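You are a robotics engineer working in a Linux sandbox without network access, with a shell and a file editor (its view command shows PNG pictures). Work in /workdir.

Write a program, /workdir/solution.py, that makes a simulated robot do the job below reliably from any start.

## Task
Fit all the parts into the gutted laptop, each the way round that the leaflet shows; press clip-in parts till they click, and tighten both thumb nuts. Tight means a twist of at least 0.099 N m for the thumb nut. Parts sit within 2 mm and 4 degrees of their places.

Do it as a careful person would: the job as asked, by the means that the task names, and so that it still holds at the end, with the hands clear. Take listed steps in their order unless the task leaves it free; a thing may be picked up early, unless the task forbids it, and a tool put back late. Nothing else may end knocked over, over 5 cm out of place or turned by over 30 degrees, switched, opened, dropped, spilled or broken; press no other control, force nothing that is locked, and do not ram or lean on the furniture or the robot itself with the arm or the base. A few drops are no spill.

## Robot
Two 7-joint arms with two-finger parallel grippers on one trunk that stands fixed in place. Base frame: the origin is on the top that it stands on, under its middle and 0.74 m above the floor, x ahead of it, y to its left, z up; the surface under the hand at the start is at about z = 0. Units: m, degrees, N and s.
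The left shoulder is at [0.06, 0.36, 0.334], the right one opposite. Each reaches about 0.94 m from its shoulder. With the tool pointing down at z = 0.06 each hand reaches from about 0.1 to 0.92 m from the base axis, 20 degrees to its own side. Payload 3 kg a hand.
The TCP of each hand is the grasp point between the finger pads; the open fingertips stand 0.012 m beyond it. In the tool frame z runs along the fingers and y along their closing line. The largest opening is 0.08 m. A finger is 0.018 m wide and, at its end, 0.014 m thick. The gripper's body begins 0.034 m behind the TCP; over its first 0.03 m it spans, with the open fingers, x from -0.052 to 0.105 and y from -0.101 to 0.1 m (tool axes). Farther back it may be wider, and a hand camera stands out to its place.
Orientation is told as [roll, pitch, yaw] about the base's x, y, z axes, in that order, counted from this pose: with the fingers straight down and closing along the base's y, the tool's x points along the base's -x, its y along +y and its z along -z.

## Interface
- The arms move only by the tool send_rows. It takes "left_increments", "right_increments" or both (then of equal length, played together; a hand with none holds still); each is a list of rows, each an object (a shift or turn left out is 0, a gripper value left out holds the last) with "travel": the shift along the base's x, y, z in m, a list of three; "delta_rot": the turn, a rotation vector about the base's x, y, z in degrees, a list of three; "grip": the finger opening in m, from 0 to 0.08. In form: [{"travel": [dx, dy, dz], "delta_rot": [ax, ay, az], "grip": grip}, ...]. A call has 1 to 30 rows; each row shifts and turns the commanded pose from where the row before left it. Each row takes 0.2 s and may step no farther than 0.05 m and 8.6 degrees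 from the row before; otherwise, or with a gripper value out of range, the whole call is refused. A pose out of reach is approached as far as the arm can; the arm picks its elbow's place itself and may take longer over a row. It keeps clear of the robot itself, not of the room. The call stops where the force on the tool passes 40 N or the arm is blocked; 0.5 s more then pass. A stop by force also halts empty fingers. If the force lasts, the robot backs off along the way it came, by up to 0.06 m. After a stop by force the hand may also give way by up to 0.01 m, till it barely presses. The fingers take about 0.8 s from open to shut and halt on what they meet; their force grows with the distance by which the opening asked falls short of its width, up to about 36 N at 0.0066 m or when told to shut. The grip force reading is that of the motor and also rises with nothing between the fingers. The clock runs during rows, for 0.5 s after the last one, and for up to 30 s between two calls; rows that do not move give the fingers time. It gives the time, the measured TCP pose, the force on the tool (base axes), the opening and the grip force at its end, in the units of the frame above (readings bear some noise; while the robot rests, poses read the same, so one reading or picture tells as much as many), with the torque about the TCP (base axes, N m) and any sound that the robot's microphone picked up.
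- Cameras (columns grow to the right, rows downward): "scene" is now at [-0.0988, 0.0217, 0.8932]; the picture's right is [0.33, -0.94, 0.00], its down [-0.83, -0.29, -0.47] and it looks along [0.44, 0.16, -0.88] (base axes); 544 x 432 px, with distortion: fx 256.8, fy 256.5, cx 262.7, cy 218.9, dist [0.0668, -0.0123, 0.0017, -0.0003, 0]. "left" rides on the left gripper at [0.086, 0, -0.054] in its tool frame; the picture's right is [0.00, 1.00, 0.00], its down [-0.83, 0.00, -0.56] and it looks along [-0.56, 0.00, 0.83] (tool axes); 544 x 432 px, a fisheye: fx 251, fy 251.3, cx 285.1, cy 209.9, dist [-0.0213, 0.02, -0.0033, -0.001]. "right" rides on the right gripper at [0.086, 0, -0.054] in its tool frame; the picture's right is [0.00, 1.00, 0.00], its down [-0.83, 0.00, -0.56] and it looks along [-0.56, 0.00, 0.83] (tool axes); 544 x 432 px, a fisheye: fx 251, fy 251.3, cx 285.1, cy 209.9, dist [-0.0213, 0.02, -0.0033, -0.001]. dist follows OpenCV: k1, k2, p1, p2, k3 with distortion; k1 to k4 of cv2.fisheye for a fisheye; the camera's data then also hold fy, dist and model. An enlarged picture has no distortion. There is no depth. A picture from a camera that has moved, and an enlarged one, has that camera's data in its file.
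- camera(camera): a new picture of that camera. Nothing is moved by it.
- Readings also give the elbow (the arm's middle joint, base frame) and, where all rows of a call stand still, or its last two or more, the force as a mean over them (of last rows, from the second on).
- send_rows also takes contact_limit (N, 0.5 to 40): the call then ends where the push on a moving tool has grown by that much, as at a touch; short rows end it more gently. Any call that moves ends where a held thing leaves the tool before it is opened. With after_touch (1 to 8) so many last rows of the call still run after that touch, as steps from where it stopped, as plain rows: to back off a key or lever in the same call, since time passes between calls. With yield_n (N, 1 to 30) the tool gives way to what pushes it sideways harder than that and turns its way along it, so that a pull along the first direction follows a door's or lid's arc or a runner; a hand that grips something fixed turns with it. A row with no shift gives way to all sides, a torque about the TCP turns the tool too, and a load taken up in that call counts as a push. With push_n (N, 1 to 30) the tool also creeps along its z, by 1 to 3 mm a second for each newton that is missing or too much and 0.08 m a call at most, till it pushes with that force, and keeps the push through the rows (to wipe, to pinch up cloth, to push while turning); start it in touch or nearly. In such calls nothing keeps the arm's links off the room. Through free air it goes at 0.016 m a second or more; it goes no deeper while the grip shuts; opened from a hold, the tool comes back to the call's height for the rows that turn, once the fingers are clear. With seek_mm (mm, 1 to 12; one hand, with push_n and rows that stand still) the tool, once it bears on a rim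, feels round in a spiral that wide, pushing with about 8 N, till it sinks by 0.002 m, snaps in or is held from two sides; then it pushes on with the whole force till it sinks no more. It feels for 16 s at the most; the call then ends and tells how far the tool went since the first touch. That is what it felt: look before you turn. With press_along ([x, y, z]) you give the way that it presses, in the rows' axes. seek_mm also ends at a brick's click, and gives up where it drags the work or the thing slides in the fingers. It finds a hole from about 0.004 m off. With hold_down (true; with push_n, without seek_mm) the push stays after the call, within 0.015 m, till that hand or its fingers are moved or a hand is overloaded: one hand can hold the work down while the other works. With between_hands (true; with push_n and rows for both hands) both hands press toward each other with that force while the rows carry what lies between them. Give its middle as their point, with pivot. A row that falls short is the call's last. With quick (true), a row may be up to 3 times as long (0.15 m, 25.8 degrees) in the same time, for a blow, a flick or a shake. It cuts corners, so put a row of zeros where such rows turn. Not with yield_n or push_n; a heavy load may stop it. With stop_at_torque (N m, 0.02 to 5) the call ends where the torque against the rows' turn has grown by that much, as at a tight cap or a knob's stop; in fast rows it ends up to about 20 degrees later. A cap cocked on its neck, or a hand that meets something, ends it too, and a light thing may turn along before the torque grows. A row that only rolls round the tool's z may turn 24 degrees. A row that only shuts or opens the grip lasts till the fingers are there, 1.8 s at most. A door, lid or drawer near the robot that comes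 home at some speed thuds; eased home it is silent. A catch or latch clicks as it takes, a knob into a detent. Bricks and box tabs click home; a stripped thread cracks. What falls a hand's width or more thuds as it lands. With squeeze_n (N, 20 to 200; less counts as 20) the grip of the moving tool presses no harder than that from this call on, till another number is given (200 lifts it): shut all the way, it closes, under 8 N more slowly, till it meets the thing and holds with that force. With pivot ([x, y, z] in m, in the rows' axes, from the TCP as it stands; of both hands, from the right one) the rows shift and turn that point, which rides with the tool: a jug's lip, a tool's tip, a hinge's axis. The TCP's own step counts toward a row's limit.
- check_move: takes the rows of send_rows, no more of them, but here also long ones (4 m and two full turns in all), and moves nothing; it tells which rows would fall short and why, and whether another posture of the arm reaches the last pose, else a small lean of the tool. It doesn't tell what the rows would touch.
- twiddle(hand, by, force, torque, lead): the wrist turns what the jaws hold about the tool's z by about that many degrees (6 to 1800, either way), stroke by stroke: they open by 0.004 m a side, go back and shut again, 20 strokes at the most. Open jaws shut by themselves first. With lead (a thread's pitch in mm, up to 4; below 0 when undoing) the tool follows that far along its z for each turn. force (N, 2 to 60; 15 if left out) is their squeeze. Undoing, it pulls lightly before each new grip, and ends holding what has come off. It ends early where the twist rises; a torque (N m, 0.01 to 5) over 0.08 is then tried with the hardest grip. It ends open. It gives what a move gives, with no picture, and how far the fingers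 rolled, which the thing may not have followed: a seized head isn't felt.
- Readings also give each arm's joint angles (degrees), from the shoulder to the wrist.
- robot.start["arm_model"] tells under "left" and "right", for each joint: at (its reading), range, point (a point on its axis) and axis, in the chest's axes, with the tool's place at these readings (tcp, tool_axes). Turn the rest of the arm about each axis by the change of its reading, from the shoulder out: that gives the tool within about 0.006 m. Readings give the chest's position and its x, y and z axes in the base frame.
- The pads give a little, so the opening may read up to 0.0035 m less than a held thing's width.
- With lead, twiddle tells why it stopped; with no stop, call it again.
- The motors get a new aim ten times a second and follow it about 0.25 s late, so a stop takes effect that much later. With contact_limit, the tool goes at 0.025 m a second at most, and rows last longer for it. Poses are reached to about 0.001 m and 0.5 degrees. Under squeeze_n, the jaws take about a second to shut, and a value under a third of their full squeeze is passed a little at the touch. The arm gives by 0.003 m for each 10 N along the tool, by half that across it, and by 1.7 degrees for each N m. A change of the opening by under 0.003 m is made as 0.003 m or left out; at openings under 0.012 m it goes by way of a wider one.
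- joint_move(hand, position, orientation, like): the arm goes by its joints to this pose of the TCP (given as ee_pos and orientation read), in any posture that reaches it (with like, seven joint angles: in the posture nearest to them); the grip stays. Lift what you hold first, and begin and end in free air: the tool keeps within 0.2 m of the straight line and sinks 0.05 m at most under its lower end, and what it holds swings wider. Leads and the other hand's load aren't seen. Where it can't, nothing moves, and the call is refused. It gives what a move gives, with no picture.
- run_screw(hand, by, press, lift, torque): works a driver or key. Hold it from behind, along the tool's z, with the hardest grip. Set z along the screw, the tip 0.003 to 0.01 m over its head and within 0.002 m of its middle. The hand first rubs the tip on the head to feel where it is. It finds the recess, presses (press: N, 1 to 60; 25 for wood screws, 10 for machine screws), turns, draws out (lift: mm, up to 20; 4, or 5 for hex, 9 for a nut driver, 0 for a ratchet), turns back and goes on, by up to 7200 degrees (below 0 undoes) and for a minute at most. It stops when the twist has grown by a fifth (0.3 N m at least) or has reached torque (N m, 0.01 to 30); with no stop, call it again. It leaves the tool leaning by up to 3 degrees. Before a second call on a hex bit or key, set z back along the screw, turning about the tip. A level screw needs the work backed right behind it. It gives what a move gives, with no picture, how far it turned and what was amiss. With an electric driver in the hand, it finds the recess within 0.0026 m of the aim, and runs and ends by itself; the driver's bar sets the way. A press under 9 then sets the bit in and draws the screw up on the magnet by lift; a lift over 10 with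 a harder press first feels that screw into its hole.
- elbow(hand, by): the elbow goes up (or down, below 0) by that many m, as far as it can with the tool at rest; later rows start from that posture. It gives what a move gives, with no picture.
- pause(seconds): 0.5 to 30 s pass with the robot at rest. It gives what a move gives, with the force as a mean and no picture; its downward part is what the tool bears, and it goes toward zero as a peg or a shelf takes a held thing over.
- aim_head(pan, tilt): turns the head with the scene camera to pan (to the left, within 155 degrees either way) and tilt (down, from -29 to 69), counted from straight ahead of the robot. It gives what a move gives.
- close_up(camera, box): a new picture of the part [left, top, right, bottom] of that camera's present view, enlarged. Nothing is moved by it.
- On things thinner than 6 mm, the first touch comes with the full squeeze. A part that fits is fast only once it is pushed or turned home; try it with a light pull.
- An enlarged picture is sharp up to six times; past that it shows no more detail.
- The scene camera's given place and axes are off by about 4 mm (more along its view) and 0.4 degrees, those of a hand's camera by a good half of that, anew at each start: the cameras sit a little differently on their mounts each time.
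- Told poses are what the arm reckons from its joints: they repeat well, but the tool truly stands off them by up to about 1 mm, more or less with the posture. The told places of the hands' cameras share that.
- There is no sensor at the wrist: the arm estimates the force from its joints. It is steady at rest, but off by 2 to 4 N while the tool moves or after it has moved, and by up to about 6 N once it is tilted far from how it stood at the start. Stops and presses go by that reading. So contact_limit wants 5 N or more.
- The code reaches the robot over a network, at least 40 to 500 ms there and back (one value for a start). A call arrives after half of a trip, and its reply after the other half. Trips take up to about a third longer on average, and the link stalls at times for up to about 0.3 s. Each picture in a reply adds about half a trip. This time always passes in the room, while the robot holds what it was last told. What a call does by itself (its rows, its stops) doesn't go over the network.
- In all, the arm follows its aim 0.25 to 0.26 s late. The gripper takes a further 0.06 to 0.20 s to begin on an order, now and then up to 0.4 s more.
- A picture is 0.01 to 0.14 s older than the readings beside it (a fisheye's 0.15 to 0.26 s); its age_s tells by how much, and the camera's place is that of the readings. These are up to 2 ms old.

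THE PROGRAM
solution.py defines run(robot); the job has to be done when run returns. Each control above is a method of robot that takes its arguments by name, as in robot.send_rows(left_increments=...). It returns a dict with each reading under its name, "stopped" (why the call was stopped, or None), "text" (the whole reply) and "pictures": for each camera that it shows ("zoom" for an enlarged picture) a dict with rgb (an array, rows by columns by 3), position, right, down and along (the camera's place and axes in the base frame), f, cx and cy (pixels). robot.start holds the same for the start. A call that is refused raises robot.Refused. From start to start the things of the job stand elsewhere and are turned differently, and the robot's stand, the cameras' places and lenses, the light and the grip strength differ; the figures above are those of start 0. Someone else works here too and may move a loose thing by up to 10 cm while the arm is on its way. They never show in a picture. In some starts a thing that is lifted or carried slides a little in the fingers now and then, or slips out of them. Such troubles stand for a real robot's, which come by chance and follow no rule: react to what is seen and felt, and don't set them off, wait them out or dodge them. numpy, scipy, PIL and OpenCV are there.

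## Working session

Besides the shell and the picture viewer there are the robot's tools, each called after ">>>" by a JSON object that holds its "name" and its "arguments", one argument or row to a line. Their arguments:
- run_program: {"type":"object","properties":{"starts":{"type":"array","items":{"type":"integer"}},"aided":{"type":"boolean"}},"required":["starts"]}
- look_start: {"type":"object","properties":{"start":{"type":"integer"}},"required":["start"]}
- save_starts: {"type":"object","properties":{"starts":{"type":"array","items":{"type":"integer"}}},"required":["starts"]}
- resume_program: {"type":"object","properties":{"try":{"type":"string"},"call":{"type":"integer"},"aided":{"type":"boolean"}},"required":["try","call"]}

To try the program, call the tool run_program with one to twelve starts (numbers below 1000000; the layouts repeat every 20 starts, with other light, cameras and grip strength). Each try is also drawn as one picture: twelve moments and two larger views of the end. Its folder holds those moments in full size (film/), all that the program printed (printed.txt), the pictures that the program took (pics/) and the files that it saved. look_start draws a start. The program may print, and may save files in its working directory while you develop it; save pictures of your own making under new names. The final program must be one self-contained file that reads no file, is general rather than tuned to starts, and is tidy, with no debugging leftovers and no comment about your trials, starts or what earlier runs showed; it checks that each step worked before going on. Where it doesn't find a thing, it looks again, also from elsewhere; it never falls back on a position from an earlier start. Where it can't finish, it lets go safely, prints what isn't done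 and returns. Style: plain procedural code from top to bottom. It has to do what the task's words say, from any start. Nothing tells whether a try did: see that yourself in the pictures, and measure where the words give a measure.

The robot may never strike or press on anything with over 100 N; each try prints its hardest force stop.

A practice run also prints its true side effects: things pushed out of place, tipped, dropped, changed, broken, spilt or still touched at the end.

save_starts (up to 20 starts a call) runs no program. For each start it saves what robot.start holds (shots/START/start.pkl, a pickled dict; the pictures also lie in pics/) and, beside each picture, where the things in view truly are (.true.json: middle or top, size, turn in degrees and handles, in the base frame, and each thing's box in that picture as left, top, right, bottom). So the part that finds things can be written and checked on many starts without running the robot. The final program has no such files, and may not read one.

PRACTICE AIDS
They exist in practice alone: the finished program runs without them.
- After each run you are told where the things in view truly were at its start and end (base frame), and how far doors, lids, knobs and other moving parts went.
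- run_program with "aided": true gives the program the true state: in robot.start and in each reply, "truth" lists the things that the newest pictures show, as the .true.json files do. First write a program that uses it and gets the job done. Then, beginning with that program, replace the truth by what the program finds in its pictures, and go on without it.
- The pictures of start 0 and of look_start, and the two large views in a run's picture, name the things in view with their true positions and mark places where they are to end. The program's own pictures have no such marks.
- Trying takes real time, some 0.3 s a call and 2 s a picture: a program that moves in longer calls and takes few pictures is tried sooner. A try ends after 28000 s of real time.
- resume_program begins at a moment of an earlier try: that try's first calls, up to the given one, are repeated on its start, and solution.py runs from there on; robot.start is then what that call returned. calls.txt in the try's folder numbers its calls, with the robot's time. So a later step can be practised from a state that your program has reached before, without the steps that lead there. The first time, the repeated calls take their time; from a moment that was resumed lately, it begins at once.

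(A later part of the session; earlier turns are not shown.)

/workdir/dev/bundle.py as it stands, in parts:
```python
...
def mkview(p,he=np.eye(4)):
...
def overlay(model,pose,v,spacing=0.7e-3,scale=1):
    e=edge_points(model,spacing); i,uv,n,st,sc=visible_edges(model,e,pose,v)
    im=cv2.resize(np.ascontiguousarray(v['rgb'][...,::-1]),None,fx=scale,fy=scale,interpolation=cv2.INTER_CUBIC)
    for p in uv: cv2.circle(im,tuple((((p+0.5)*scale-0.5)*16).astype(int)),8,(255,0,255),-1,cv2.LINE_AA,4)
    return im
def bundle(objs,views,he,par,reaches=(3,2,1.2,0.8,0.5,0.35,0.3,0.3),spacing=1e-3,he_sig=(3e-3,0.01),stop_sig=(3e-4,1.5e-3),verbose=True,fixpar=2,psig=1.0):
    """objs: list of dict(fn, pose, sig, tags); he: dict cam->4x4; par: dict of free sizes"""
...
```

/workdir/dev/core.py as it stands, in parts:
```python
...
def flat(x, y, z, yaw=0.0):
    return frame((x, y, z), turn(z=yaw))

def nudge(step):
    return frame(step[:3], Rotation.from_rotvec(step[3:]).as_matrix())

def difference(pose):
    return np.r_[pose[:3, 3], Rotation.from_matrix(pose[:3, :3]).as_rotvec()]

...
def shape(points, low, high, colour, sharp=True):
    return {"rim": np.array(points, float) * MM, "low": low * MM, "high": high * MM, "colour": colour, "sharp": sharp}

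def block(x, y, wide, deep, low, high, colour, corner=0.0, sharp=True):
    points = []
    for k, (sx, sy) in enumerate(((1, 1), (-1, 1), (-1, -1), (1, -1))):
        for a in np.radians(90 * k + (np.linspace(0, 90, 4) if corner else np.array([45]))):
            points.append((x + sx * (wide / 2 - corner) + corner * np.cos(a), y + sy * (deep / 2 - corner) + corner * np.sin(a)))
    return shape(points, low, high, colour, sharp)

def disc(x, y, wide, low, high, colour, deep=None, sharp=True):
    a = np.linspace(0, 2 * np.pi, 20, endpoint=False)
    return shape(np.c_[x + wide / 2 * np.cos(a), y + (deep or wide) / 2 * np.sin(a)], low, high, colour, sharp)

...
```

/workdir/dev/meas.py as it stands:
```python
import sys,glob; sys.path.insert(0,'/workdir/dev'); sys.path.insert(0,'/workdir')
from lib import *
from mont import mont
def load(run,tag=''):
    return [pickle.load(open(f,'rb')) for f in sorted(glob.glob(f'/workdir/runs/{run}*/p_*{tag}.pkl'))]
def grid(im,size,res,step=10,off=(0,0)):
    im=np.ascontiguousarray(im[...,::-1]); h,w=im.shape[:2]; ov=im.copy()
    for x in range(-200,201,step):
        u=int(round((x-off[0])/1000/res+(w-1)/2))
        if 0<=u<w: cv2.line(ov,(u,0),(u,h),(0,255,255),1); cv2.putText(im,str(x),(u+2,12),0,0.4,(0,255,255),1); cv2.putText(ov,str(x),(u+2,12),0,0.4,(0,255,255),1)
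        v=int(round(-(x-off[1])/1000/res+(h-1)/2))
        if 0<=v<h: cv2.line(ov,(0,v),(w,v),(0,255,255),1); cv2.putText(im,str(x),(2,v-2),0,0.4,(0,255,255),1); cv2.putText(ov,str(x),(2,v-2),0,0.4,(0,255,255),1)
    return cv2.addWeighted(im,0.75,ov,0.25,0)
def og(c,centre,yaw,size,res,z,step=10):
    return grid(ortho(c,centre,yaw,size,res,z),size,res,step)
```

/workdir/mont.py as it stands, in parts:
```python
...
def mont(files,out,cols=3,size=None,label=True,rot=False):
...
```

View /workdir/start0/pics/000_scene.png

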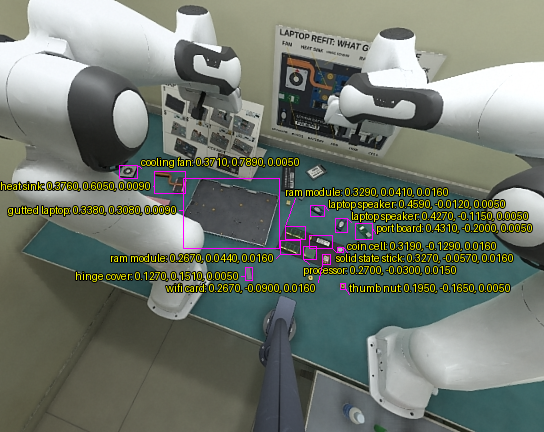

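```bash
cd /workdir; ls runs/011_start0 | head -150 | tr '\n' ' '; ls pics; cat mont.py; cat shots/0/pics/000_scene.true.json | head -c 2500
```

```text
calls.txt film film.png p_000_disk.pkl p_001_disk.pkl p_002_disk.pkl p_003_disk.pkl p_004_battery.pkl p_005_battery.pkl p_006_battery.pkl p_007_battery.pkl p_008_hinge.pkl p_009_jack.pkl p_010_speaker.pkl p_011_hinge.pkl p_012_jack.pkl p_013_speaker.pkl p_014_hinge.pkl p_015_jack.pkl p_016_speaker.pkl p_017_hinge.pkl p_018_jack.pkl p_019_speaker.pkl p_020_port.pkl p_021_speaker.pkl p_022_port.pkl p_023_speaker.pkl p_024_port.pkl p_025_speaker.pkl p_026_port.pkl p_027_speaker.pkl p_028_port.pkl p_029_speaker.pkl p_030_tray.pkl p_031_ssd.pkl p_032_cpu.pkl p_033_wifi.pkl p_034_cell.pkl p_035_ram.pkl p_036_ram.pkl p_037_tray.pkl p_038_ssd.pkl p_039_cpu.pkl p_040_wifi.pkl p_041_cell.pkl p_042_ram.pkl p_043_ram.pkl p_044_tray.pkl p_045_ssd.pkl p_046_cpu.pkl p_047_wifi.pkl p_048_cell.pkl p_049_ram.pkl p_050_ram.pkl p_051_tray.pkl p_052_ssd.pkl p_053_cpu.pkl p_054_wifi.pkl p_055_cell.pkl p_056_ram.pkl p_057_ram.pkl p_058_tray.pkl p_059_ssd.pkl p_060_cpu.pkl p_061_wifi.pkl p_062_cell.pkl p_063_ram.pkl p_064_ram.pkl p_065_nut.pkl p_066_nut.pkl p_067_nut.pkl p_068_nut.pkl p_069_sink.pkl p_070_sink.pkl p_071_sink.pkl p_072_sink.pkl p_073_sink.pkl p_074_sink.pkl p_075_sink.pkl p_076_sink.pkl p_077_sink.pkl p_078_sink.pkl p_079_sink.pkl p_080_sink.pkl p_081_fan.pkl p_082_fan.pkl p_083_fan.pkl p_084_fan.pkl p_085_board.pkl p_086_board.pkl p_087_board.pkl p_088_board.pkl p_089_board.pkl p_090_board.pkl p_091_board.pkl p_092_board.pkl p_093_board.pkl p_094_board.pkl p_095_board.pkl p_096_board.pkl p_097_board.pkl p_098_board.pkl p_099_board.pkl p_100_board.pkl p_101_board.pkl p_102_board.pkl p_103_board.pkl p_104_board.pkl pics printed.txt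 solution.py a.png
b.png
m0.png
m12.png
m18.png
m6.png
import sys,cv2,numpy as np
def mont(files,out,cols=3,size=None,label=True,rot=False):
    ims=[cv2.imread(f) if isinstance(f,str) else f for f in files]
    if rot: ims=[i[::-1,::-1].copy() for i in ims]
    if size: ims=[cv2.resize(i,None,fx=size/max(i.shape[:2]),fy=size/max(i.shape[:2]),interpolation=cv2.INTER_CUBIC if size>max(i.shape[:2]) else cv2.INTER_AREA) for i in ims]
    H=max(i.shape[0] for i in ims);W=max(i.shape[1] for i in ims)
    rows=(len(ims)+cols-1)//cols
    o=np.zeros((rows*H,cols*W,3),np.uint8)
    for k,i in enumerate(ims):
        y,x=k//cols*H,k%cols*W
        o[y:y+i.shape[0],x:x+i.shape[1]]=i
        if label and isinstance(files[k],str): cv2.putText(o,files[k].split('/')[-1][:-4],(x+3,y+14),0,0.45,(0,255,255),1)
    cv2.imwrite(out,o)
if __name__=='__main__':
    a=sys.argv[1:]
    rot='-r' in a; a=[x for x in a if x!='-r']
    mont(a[3:],a[0],int(a[1]),int(a[2]) or None,rot=rot)
{"time_s": 0.0, "things": [{"name": "gutted laptop", "centre": [0.338, 0.308, 0.009], "size": [0.34, 0.23, 0.018], "yaw": -85.0, "tilt": 0, "foot_top_z": [0.0, 0.019], "box": [183, 178, 279, 248]}, {"name": "main board", "centre": [0.189, 0.72, 0.018], "size": [0.208, 0.108, 0.017], "yaw": 116.0, "tilt": 0, "foot_top_z": [0.01, 0.027]}, {"name": "heat sink", "centre": [0.376, 0.605, 0.009], "size": [0.131, 0.092, 0.017], "yaw": -77.0, "tilt": 0, "foot_top_z": [0.0, 0.017], "box": [154, 171, 185, 193]}, {"name": "cooling fan", "centre": [0.371, 0.789, 0.005], "size": [0.056, 0.056, 0.01], "yaw": -166.0, "tilt": 0, "foot_top_z": [0.0, 0.01], "box": [119, 165, 137, 178]}, {"name": "port board", "centre": [0.431, -0.2, 0.005], "size": [0.063, 0.028, 0.009], "yaw": 54.0, "tilt": 0, "foot_top_z": [0.0, 0.01], "box": [355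, 223, 372, 239]}, {"name": "laptop speaker", "centre": [0.427, -0.115, 0.005], "size": [0.024, 0.05, 0.009], "yaw": -104.0, "tilt": 0, "foot_top_z": [0.0, 0.009], "box": [335, 218, 347, 232]}, {"name": "laptop speaker", "centre": [0.459, -0.012, 0.005], "size": [0.024, 0.05, 0.009], "yaw": -17.0, "tilt": 0, "foot_top_z": [0.0, 0.009], "box": [310, 205, 324, 216]}, {"name": "processor", "centre": [0.27, -0.03, 0.015], "size": [0.038, 0.038, 0.003], "yaw": -93.0, "tilt": 0, "foot_top_z": [0.014, 0.017], "box": [303, 246, 316, 259]}, {"name": "ram module", "centre": [0.267, 0.044, 0.016], "size": [0.068, 0.03, 0.003], "yaw": -93.0, "tilt": 0, "foot_top_z": [0.014, 0.017], "box": [280, 240, 300, 254]}, {"name": "ram module", "centre": [0.329, 0.041, 0.016], "size": [0.068, 0.03, 0.003], "yaw": -93.0, "tilt": 0, "foot_top_z": [0.014, 0.017], "box": [285, 226, 305, 239]}, {"name": "solid state stick", "centre": [0.327, -0.057, 0.016], "size": [0.08, 0.022, 0.003], "yaw": -93.0, "tilt": 0, "foot_top_z": [0.014, 0.017], "box": [309, 235, 332, 248]}, {"name": "wifi card", "centre": [0.267, -0.09, 0.016], "size": [0.022, 0.03, 0.003], "yaw": -93.0, "tilt": 0, "foot_top_z": [0.014, 0.017], "box": [322, 254, 330, 264]}, {"name": "coin cell", "centre": [0.319, -0.129, 0.016], "size": [0.02, 0.02, 0.003], "yaw": -93.0, "tilt": 0, "foot_top_z": [0.014, 0.017], "box": [337, 247, 343, 252]}, {"name": "thumb nut", "centre": [0.195, -0.165, 0.005], "size": [0.016, 0.016, 0.009], "yaw": 28.0, "tilt": 0, "foot_top_z": [0.0, 0.009], "box": [340, 283, 345, 289]}, {"name": "charging jack", "centre": [0.451, 0.104, 0.006], "size": [0.018, 0.014, 0.011], "yaw": 8.0, "til
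```

```bash
cd /workdir; cat > /tmp/v.py <<'E'
import sys; sys.path.insert(0,'/workdir/dev')
from meas import *
P=load('011')
idx=[int(a) for a in sys.argv[3:]]
mont([np.ascontiguousarray(P[i]['rgb'][::-1,::-1,::-1]) for i in idx],'/workdir/pics/a.png',int(sys.argv[1]),int(sys.argv[2]))
E
python3 /tmp/v.py 4 480 0 2 4 6 14 15 16 24 44 45 46 47
```

```text
(no output)
```

View /workdir/pics/a.png

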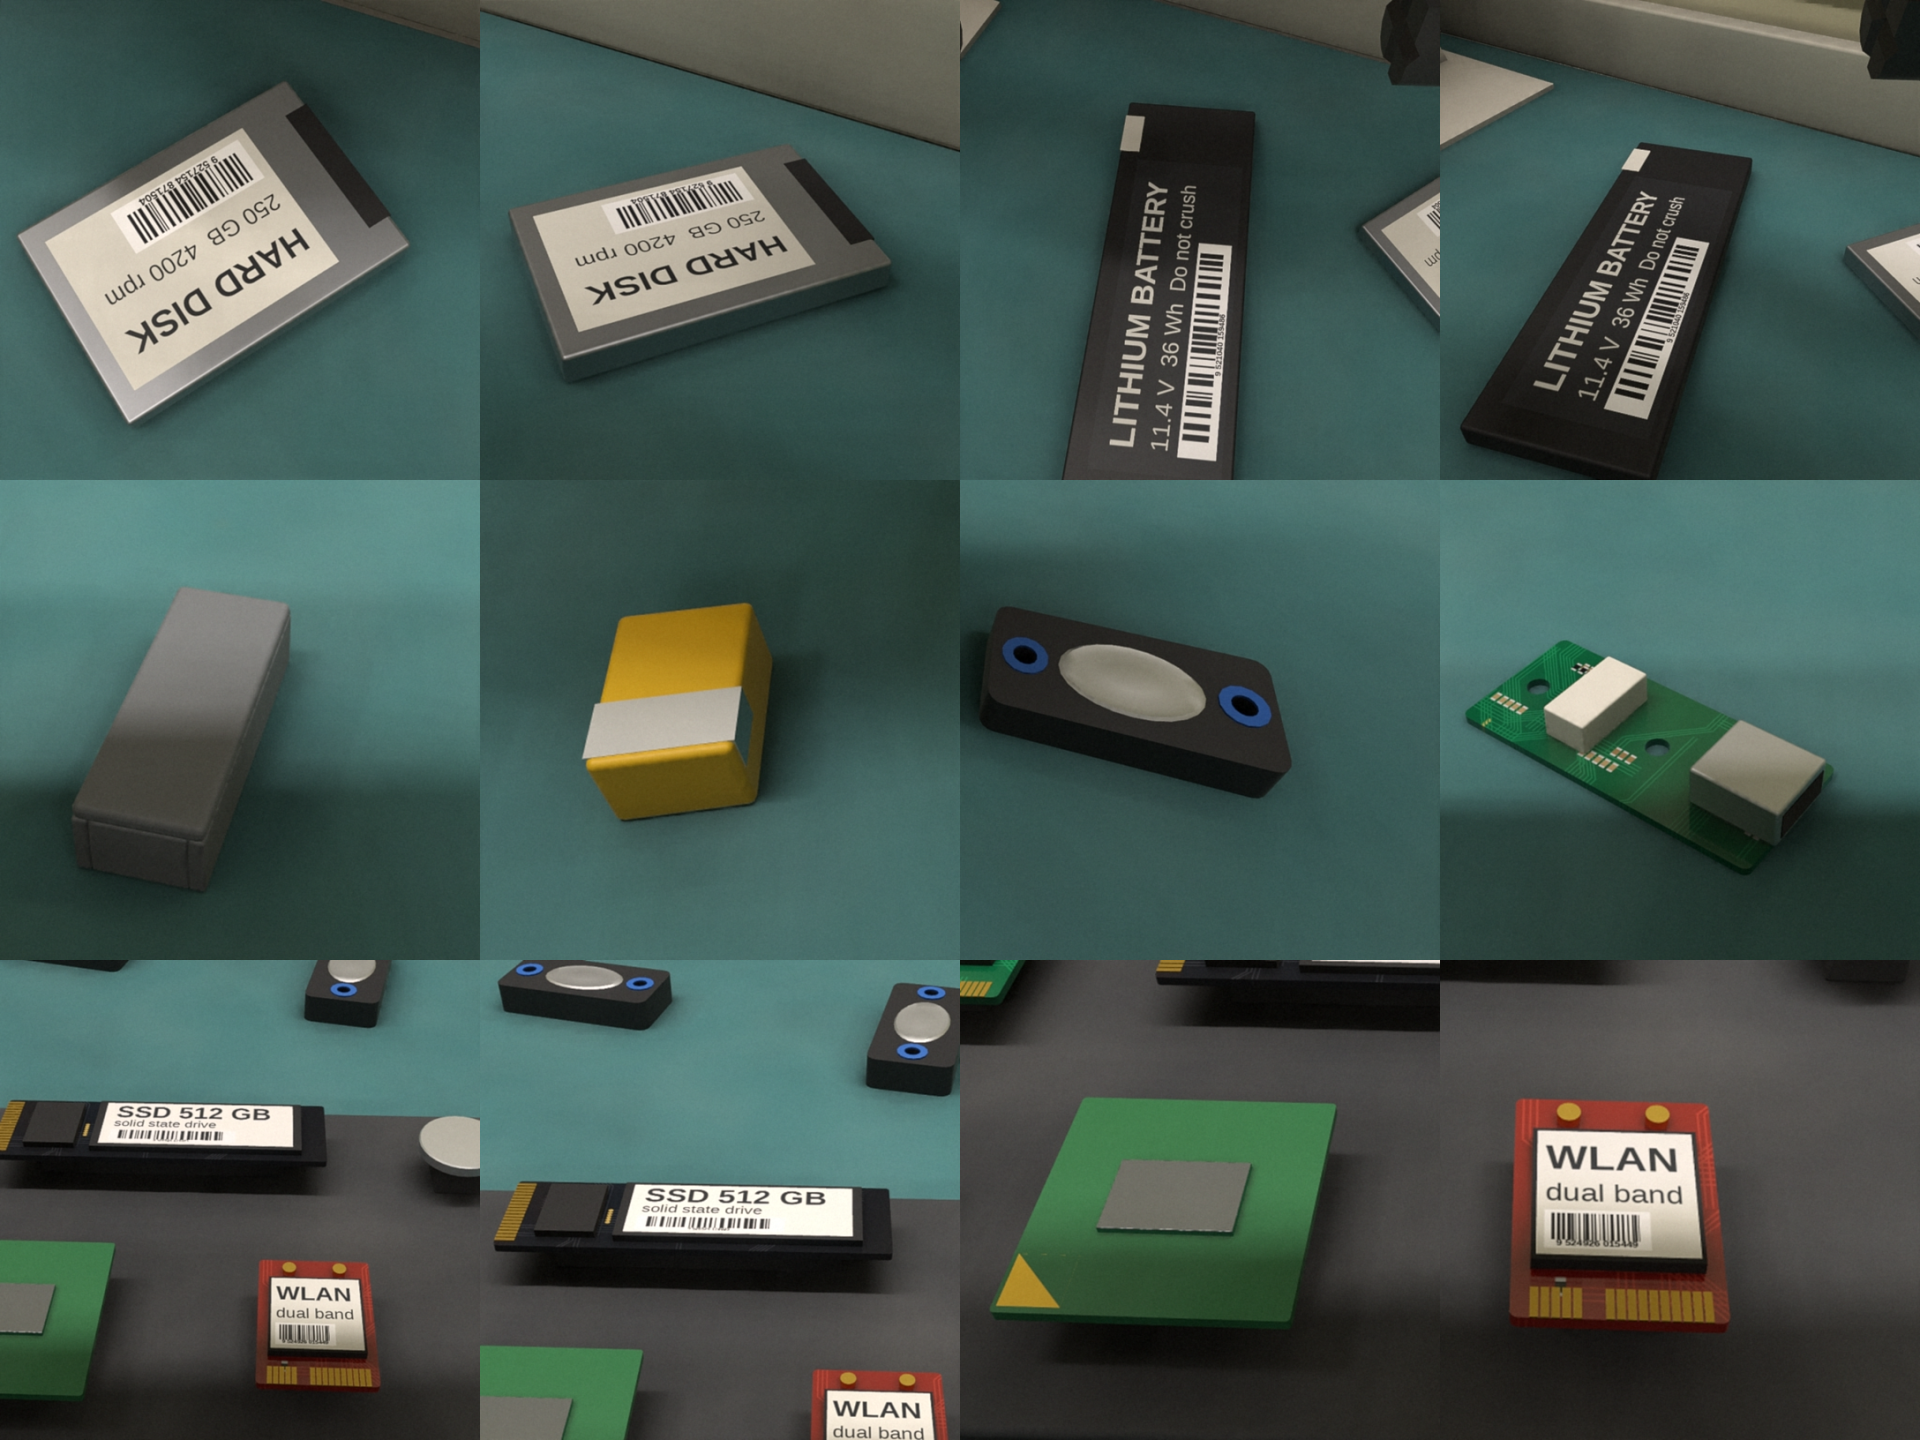

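```bash
cd /workdir; python3 /tmp/v.py 3 640 90 91 92 94 95 96
```

```text
(no output)
```

View /workdir/pics/a.png

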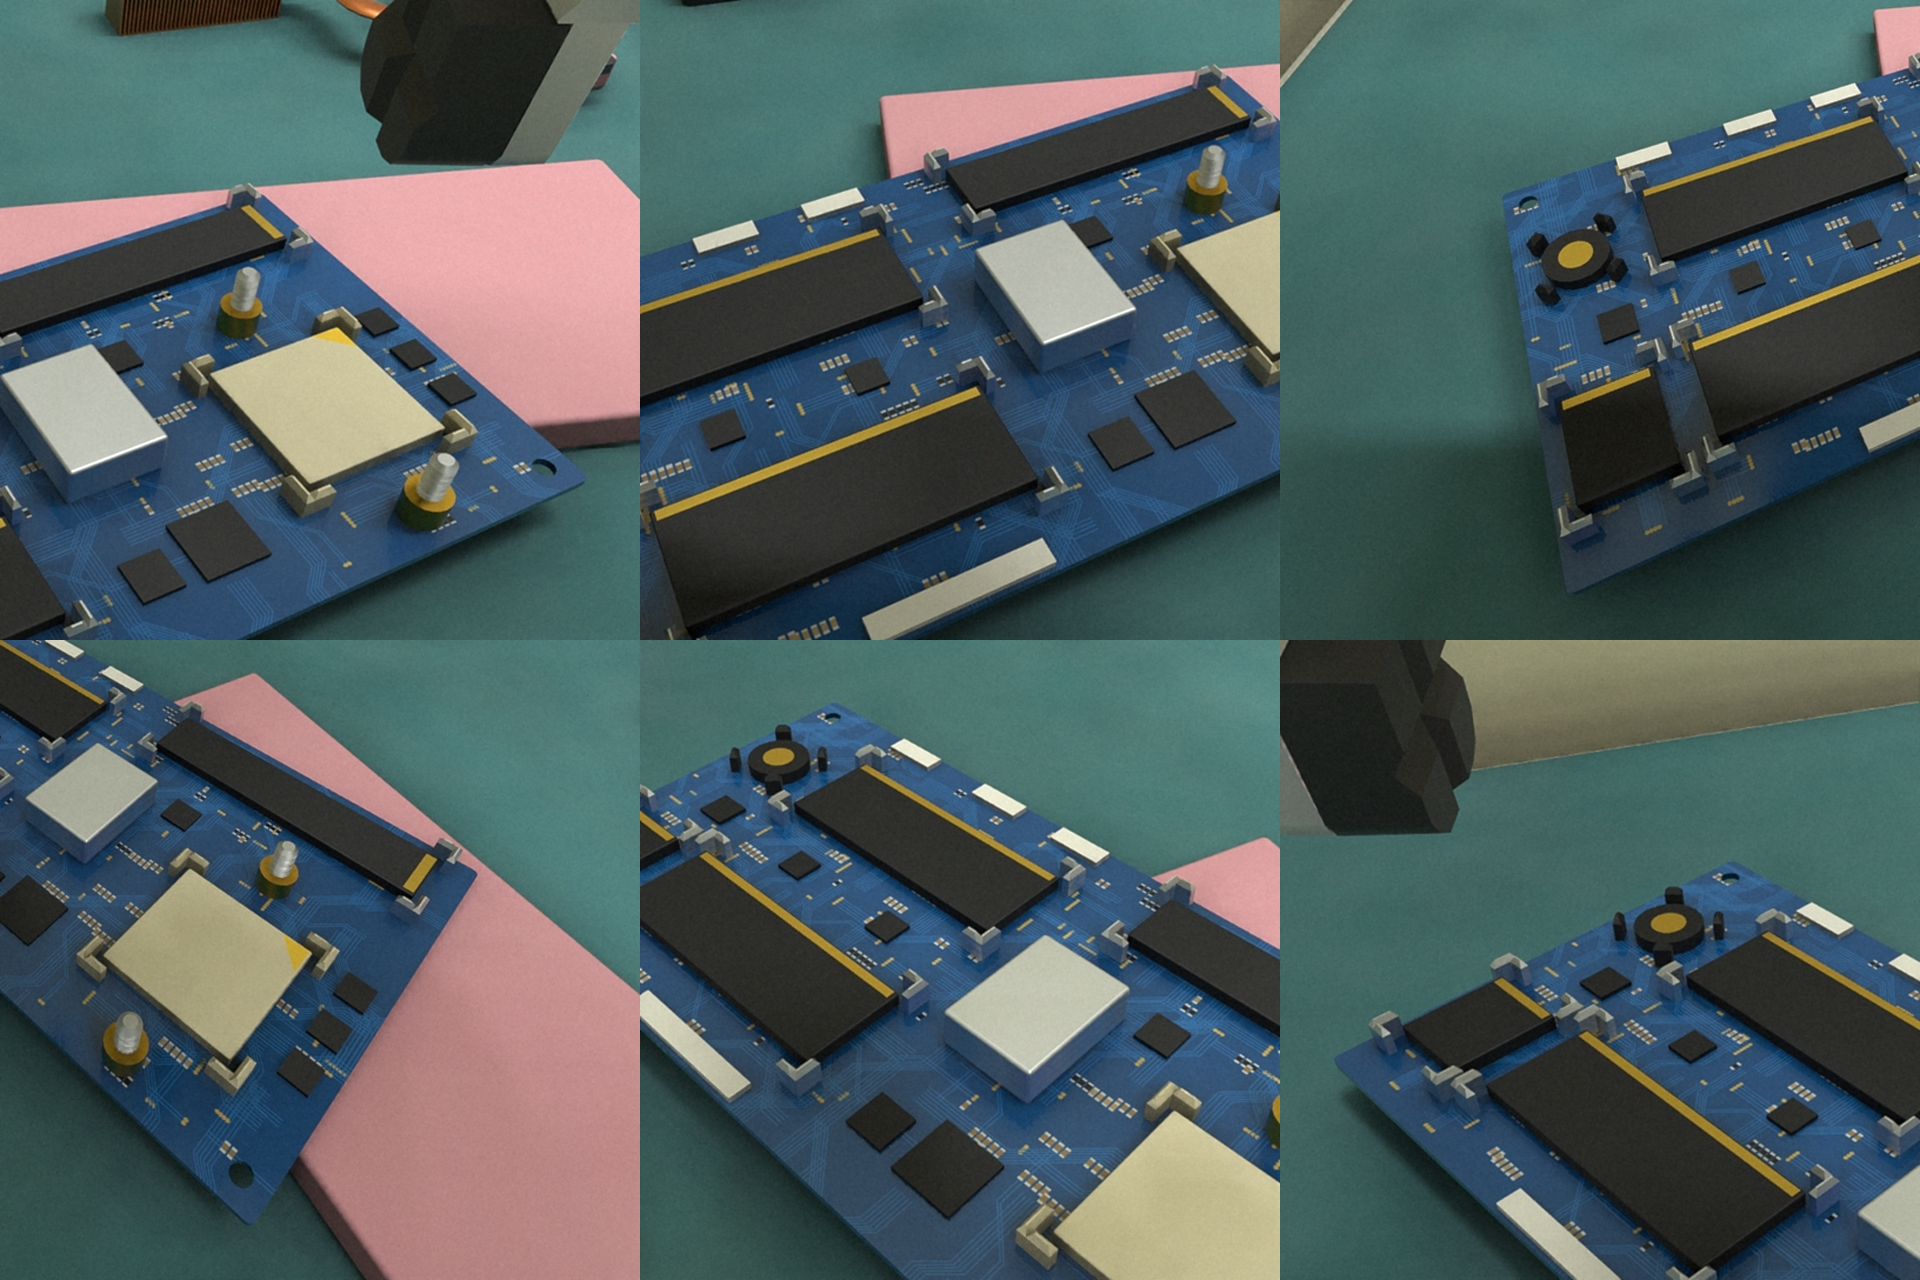

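```bash
cd /workdir; python3 mont.py -r pics/a.png 5 384 $(for i in $(seq 0 19); do echo shots/$i/pics/000_right.png; done)
```

```text
(no output)
```

View /workdir/pics/a.png

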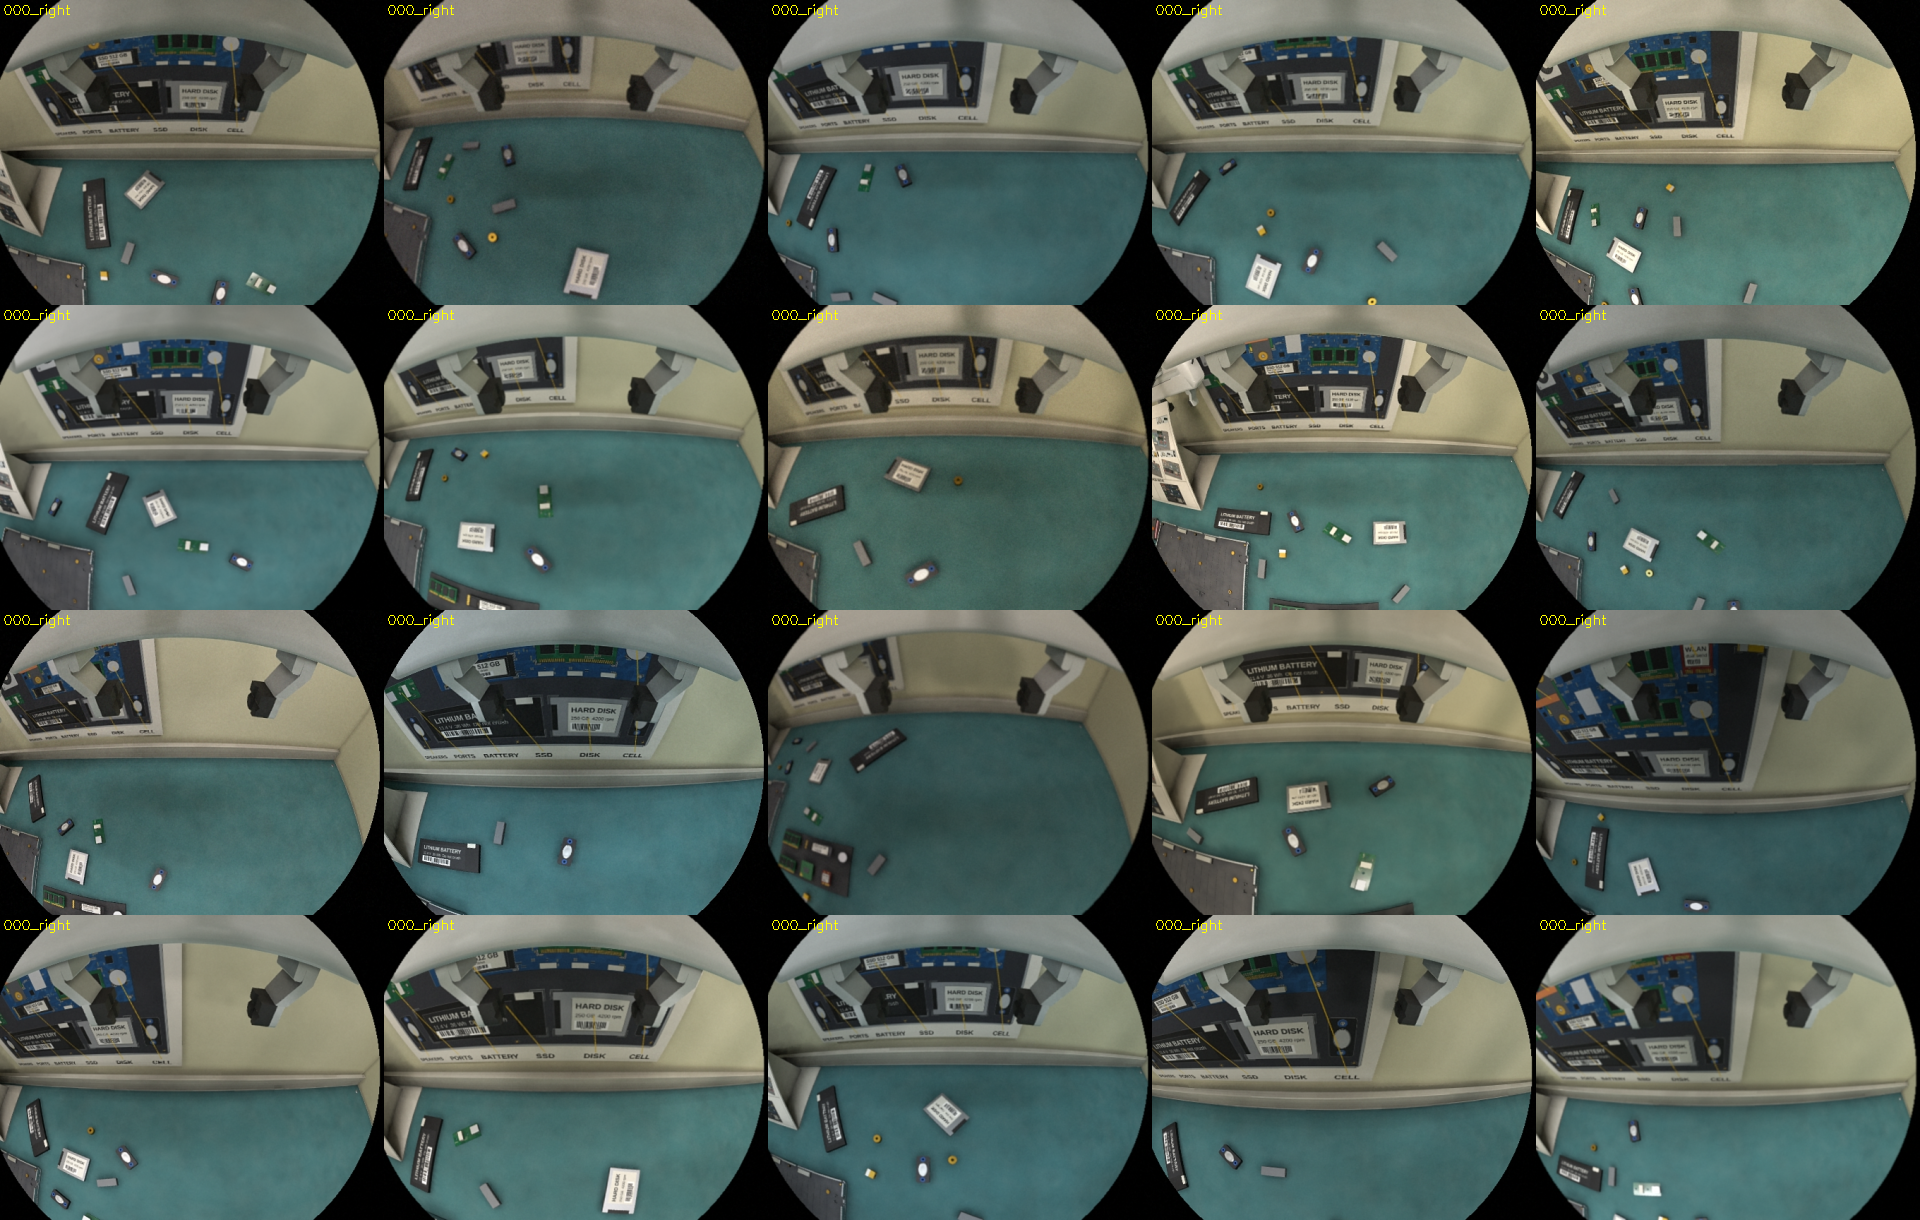

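```bash
cd /workdir/dev; cat > cal_parts.py <<'E'
from bundle import *
import pickle
DARK=(40,40,42);GREY=(110,110,110);STEEL=(165,165,165);WHITE=(215,215,205);GOLD=(185,145,50);GREEN=(35,110,55);RED=(165,45,35);BLUE=(40,75,130);YELLOW=(210,160,30);COPPER=(165,90,45);BEIGE=(195,190,150)
def span(x0,x1,y0,y1,low,high,c,corner=0,sharp=True): return block((x0+x1)/2,(y0+y1)/2,x1-x0,y1-y0,low,high,c,corner,sharp)
G=lambda p:type('P',(),p)
M={}
def disk(p):
    g=G(p); return [block(0,0,g.d_w,g.d_d,0,g.d_h,GREY),span(g.d_l0,g.d_l1,-g.d_ly,g.d_ly,g.d_lh,g.d_lh,WHITE),span(-g.d_w/2,g.d_c1,-g.d_cy,g.d_cy,g.d_lh,g.d_lh,DARK)]
M['disk']=(disk,dict(d_w=78,d_d=54,d_h=7.5,d_l0=-22,d_l1=34,d_ly=21,d_lh=8,d_c1=-33,d_cy=18))
def battery(p):
    g=G(p); return [block(0,0,g.b_w,g.b_d,0,g.b_h,DARK),span(g.b_l0,g.b_l1,g.b_l2,g.b_l3,g.b_lh,g.b_lh,WHITE),span(g.b_c0,g.b_c1,g.b_c2,g.b_c3,g.b_lh,g.b_lh,WHITE)]
M['battery']=(battery,dict(b_w=160,b_d=56,b_h=7,b_l0=-65,b_l1=14,b_l2=-21,b_l3=-8,b_lh=7.3,b_c0=54.5,b_c1=73.5,b_c2=20,b_c3=28))
def hinge(p):
    g=G(p); return [block(0,0,g.h_w,g.h_d,0,g.h_h,GREY,0.6)]
M['hinge']=(hinge,dict(h_w=44,h_d=16,h_h=11))
def jack(p):
    g=G(p); return [block(0,0,g.j_w,g.j_d,0,g.j_h,YELLOW,1),span(g.j_0,g.j_1,-g.j_y,g.j_y,g.j_bh,g.j_bh,STEEL)]
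M['jack']=(jack,dict(j_w=18,j_d=14,j_h=10.6,j_0=-8,j_1=-2,j_y=7.1,j_bh=11))
def speaker(p):
    g=G(p); return [block(0,0,g.s_w,g.s_d,0,g.s_h,DARK,3.5),disc(0,0,g.s_cw,g.s_ch,g.s_ch,STEEL,g.s_cd)]+[x for s in (1,-1) for x in (disc(0,s*g.s_y,g.s_r,g.s_rh,g.s_rh,BLUE),disc(0,s*g.s_y,g.s_o,g.s_rh+.01,g.s_rh+.01,DARK))]
M['speaker']=(speaker,dict(s_w=24,s_d=50,s_h=8.3,s_cw=16,s_cd=25,s_ch=8.6,s_y=19,s_r=8.4,s_rh=8.5,s_o=4.4))
def port(p):
    g=G(p); return [block(0,0,g.p_w,g.p_d,0,g.p_h,GREEN,2),block(g.p_ux,0,g.p_uw,g.p_ud,g.p_h,g.p_uh,STEEL),block(g.p_cx,0,g.p_cw,g.p_cd,g.p_h,g.p_ch,WHITE),disc(g.p_x0,0,g.p_o,g.p_h+.01,g.p_h+.01,DARK),disc(g.p_x1,0,g.p_o,g.p_h+.01,g.p_h+.01,DARK)]
M['port']=(port,dict(p_w=62,p_d=28,p_h=1.6,p_ux=-23,p_uw=17,p_ud=15,p_uh=9.5,p_cx=11,p_cw=9,p_cd=18,p_ch=8,p_x0=-3,p_x1=25,p_o=4.5))
def ram(p):
    g=G(p); return [block(0,0,g.r_w,g.r_d,0,g.r_h,GREEN,1)]+[block(g.r_x+g.r_p*k,g.r_y,g.r_cw,g.r_cd,g.r_h,g.r_ch,DARK) for k in (-1.5,-.5,.5,1.5)]+[span(g.r_g0,g.r_g1,-g.r_d/2+.2,g.r_gy,g.r_h+.01,g.r_h+.01,GOLD),span(g.r_g2,g.r_g3,-g.r_d/2+.2,g.r_gy,g.r_h+.01,g.r_h+.01,GOLD)]
M['ram']=(ram,dict(r_w=68,r_d=30,r_h=1.8,r_x=0,r_p=16.3,r_y=2.5,r_cw=12.4,r_cd=18,r_ch=3,r_g0=-32.4,r_g1=-10.4,r_g2=-6.9,r_g3=32,r_gy=-11.2))
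def ssd(p):
    g=G(p); return [block(0,0,g.m_w,g.m_d,0,g.m_h,DARK),span(g.m_l0-.7,g.m_l1+.7,-g.m_ly-.7,g.m_ly+.7,g.m_h,g.m_lh-.05,DARK,sharp=False),span(g.m_l0,g.m_l1,-g.m_ly,g.m_ly,g.m_lh,g.m_lh,WHITE),span(g.m_g0,g.m_g1,-g.m_gy,g.m_gy,g.m_h+.01,g.m_h+.01,GOLD)]
M['ssd']=(ssd,dict(m_w=80,m_d=22,m_h=1.8,m_l0=-14.5,m_l1=32.5,m_ly=8.2,m_lh=3,m_g0=-39.8,m_g1=-36,m_gy=10))
def cpu(p):
    g=G(p); return [block(0,0,g.c_w,g.c_w,0,g.c_h,GREEN),block(0,0,g.c_dw,g.c_dd,g.c_h,g.c_dh,GREY),shape([(-g.c_a,-g.c_a),(-g.c_b,-g.c_a),(-g.c_a,-g.c_b)],g.c_h+.05,g.c_h+.05,YELLOW)]
M['cpu']=(cpu,dict(c_w=38,c_h=1.9,c_dw=18,c_dd=12,c_dh=2.9,c_a=18,c_b=10))
def wifi(p):
    g=G(p); return [block(0,0,g.w_w,g.w_d,0,g.w_h,RED,1),block(0,g.w_y,g.w_s,g.w_s,g.w_h,g.w_lh-.05,DARK,sharp=False),block(0,g.w_y,g.w_l,g.w_l2,g.w_lh,g.w_lh,WHITE)]+[disc(s*g.w_ax,g.w_ay,g.w_ad,g.w_ah,g.w_ah,GOLD) for s in (1,-1)]+[span(g.w_g0,g.w_g1,-g.w_d/2+.2,g.w_gy,g.w_h+.01,g.w_h+.01,GOLD),span(g.w_g2,g.w_g3,-g.w_d/2+.2,g.w_gy,g.w_h+.01,g.w_h+.01,GOLD)]
M['wifi']=(wifi,dict(w_w=22,w_d=30,w_h=1.8,w_y=0,w_s=18,w_l=17.3,w_l2=17.3,w_lh=3.2,w_ax=5,w_ay=12,w_ad=2.8,w_ah=2.4,w_g0=-9,w_g1=-3.7,w_g2=-1.2,w_g3=9.6,w_gy=-11.3))
def cell(p):
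    g=G(p); return [disc(0,0,g.e_w,0,g.e_h,STEEL)]
M['cell']=(cell,dict(e_w=20,e_h=3.2))
def nut(p):
    g=G(p); return [disc(0,0,g.n_w,0,g.n_h,GOLD),disc(0,0,g.n_o,g.n_h+.01,g.n_h+.01,DARK)]
M['nut']=(nut,dict(n_w=16,n_h=9,n_o=6))
def fan(p):
    g=G(p); z=g.f_h; return [block(0,0,g.f_w,g.f_w,0,z-.05,DARK,3),block(0,0,g.f_t,g.f_t,z,z,STEEL,3),disc(0,0,g.f_o,z+.01,z+.01,DARK),disc(0,0,g.f_r,g.f_rh,g.f_rh,STEEL),shape([(0,g.f_a),(-g.f_b,g.f_c),(g.f_b,g.f_c)],z+.02,z+.02,RED)]+[disc(s*g.f_x,s*g.f_x,g.f_d,z+.01,z+.01,DARK) for s in (1,-1)]
M['fan']=(fan,dict(f_w=56,f_t=55.6,f_h=10,f_o=37,f_r=18.5,f_rh=10.3,f_a=26.5,f_b=6.3,f_c=20,f_x=23,f_d=4.5))
if __name__=='__main__':
    P=load('011'); he={'right':nudge(np.array([float(sys.argv[1])*1e-3,0,0,0,0,0]))}
    V=[mkview(p,he['right']) for p in P if p['cam']=='right']
    init=dict(disk=flat(.645,.036,0,143),hinge=flat(.505,.058,0,-15),jack=flat(.451,.104,0,8),port=flat(.431,-.2,0,54),cpu=flat(.27,-.03,.014,-93))
    mont([overlay(M[v['tag']][0](M[v['tag']][1]),init[v['tag']],v) for v in V if v['tag'] in init][:20],'/workdir/pics/a.png',5,380)
E
python3 cal_parts.py 6
```

```text
(no output)
```

View /workdir/pics/a.png

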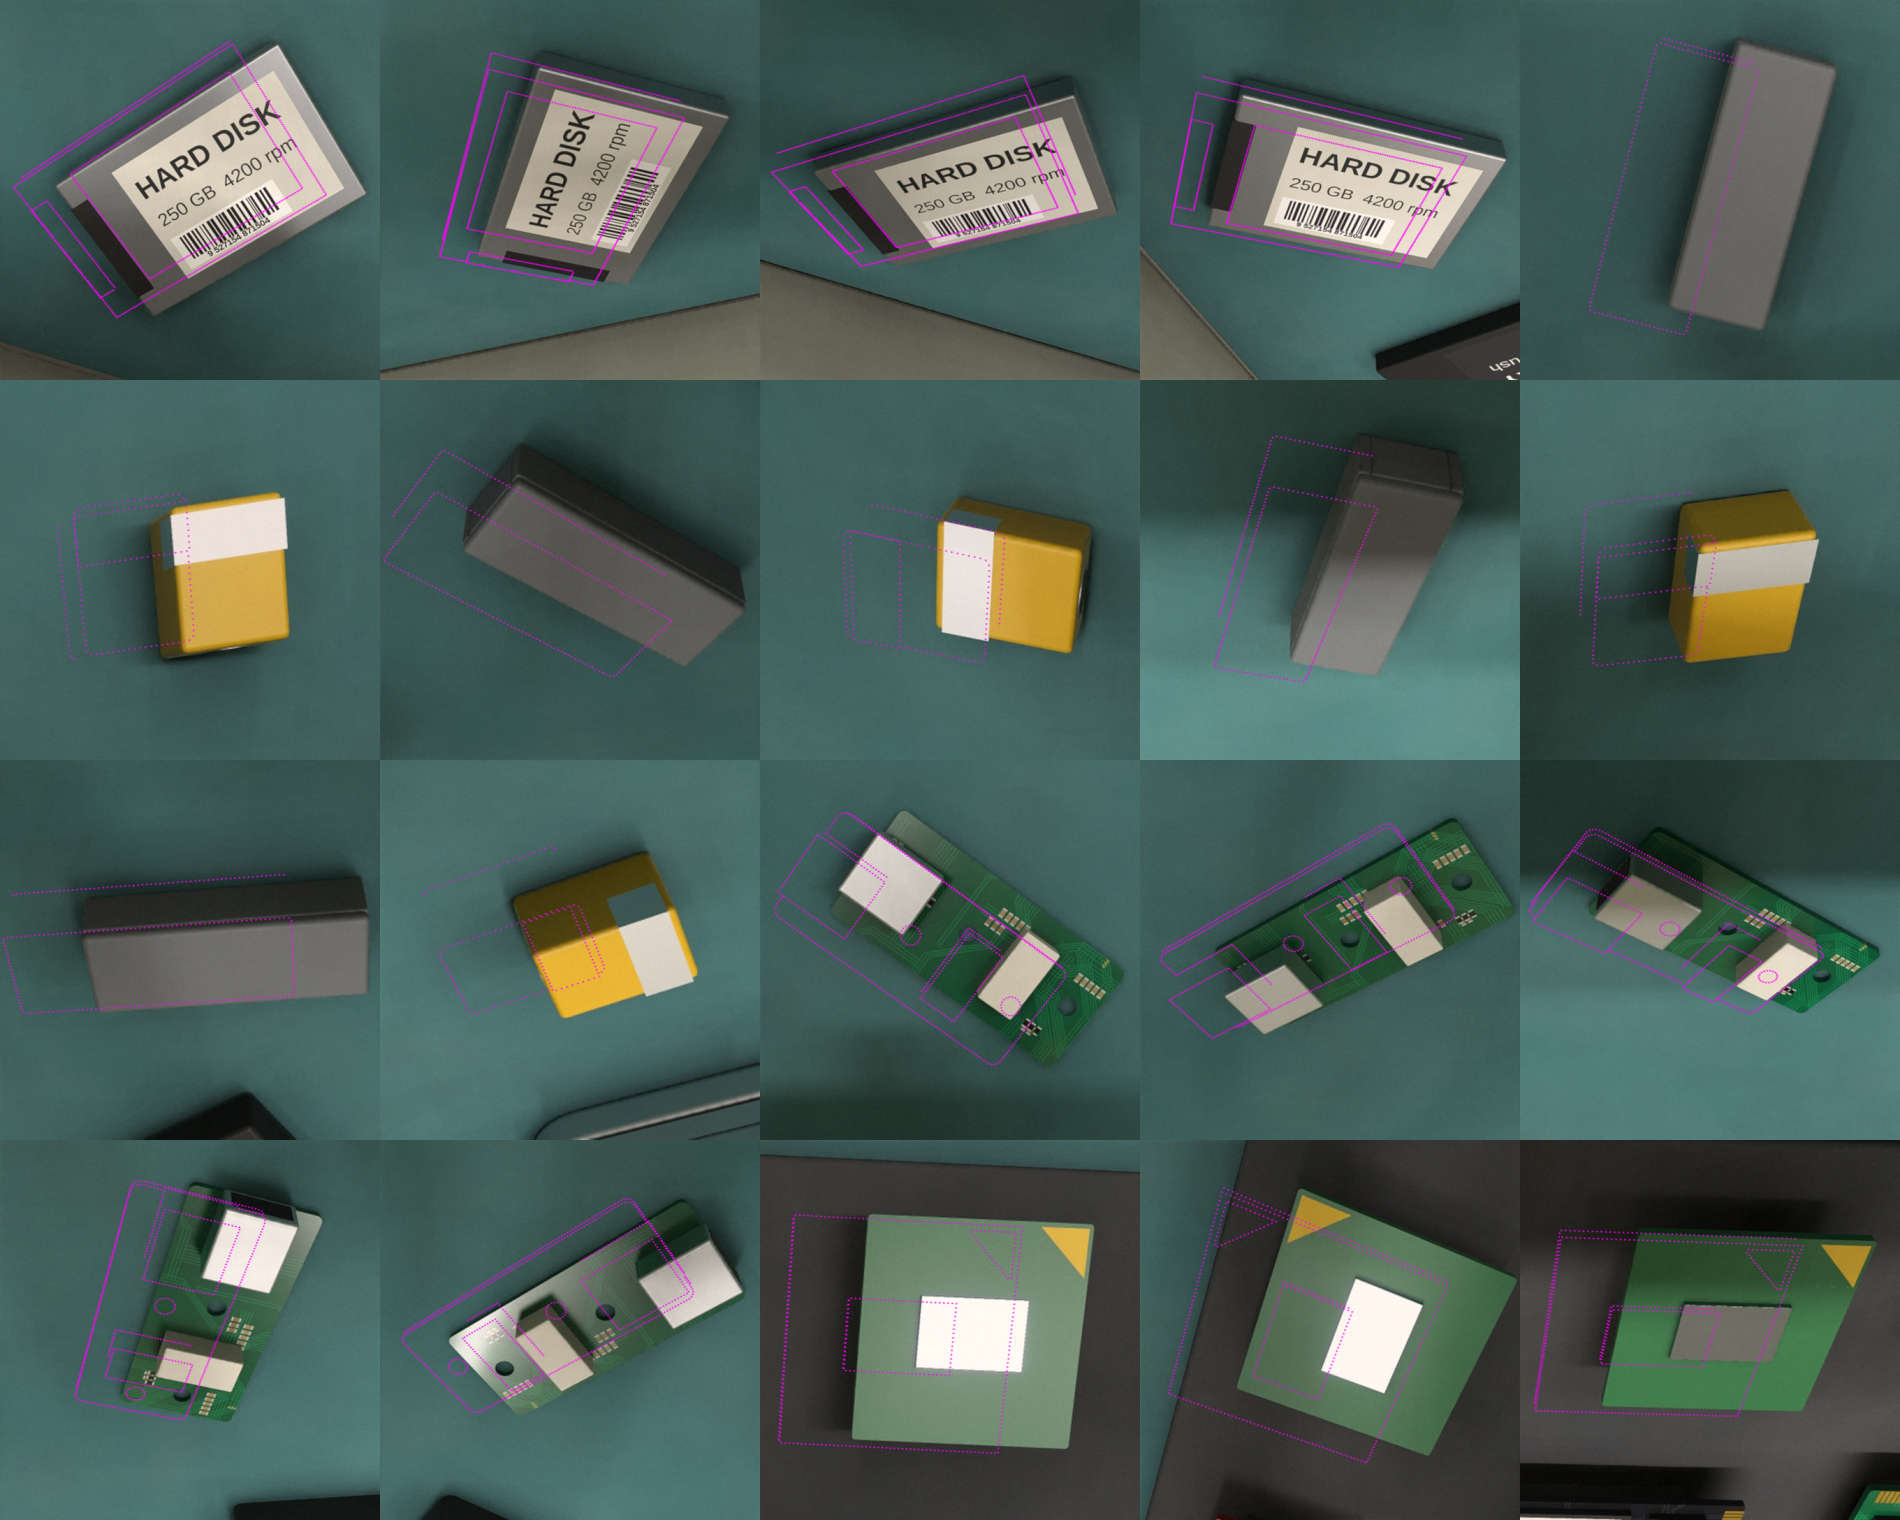

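```bash
cd /workdir/dev; cat > cal_parts2.py <<'E'
from cal_parts import *
P=load('011'); he={'right':nudge(np.array([-6.3e-3,0,0,0,0,0]))}
V=[mkview(p,he['right']) for p in P if p['cam']=='right']
for v,k in zip(V,range(999)):
    if v['tag']=='speaker': v['tag']='speakerA' if k<20 else 'speakerB'
    if v['tag']=='ram': v['tag']='ramA' if (k-35)%7==0 else 'ramB'
bat=flat(.60,.145,0,-165)@flat(.016,-.009,0,180)
init=dict(disk=flat(.645,.036,0,143),battery=bat,hinge=flat(.505,.058,0,-15),jack=flat(.451,.104,0,8),port=flat(.431,-.2,0,54)@flat(.0005,0,0),cpu=flat(.27,-.03,.014,-93),speakerA=flat(.459,-.012,0,-17),speakerB=flat(.427,-.115,0,-104),
 ramA=flat(.329,.041,.014,-93),ramB=flat(.267,.044,.014,-93),ssd=flat(.327,-.057,.014,-93),wifi=flat(.267,-.09,.014,-93),cell=flat(.319,-.129,.014,-93),nut=flat(.185,-.056,0,0))
def objs(names,zs=1e-5):
    return [dict(fn=M[n.rstrip('AB')][0],pose=init[n],sig=[2e-3,2e-3,zs,1e-5,1e-5,0.02 if n not in('cell','nut') else 1e-5],tags=[n],spacing=1.5e-3) for n in names]
par={}
for n in M: par.update(M[n][1])
O=objs(['disk','hinge','jack','port','cpu','speakerA','speakerB','ramA','ramB','wifi','ssd','cell'])
bundle(O,V,he,par,reaches=(2.5,2,1.5,1),fixpar=9,verbose=False)
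for o in O: init[o['tags'][0]]=o['pose']
for v in V: v['pose']=v['told']@he['right']
print(difference(he['right']))
pickle.dump((init,he),open('p1.pkl','wb'))
mont([overlay(M[v['tag'].rstrip('AB')][0](par),init[v['tag']],v) for v in V if v['tag'] in ('battery','nut','ramA','ssd','wifi')][:20],'/workdir/pics/a.png',5,380)
E
time python3 cal_parts2.py
```

```text
[-0.00574468  0.00106403  0.00077907  0.00413359 -0.00028399 -0.00302153]
real	0m5.261s
user	0m6.132s
sys	0m0.404s
```

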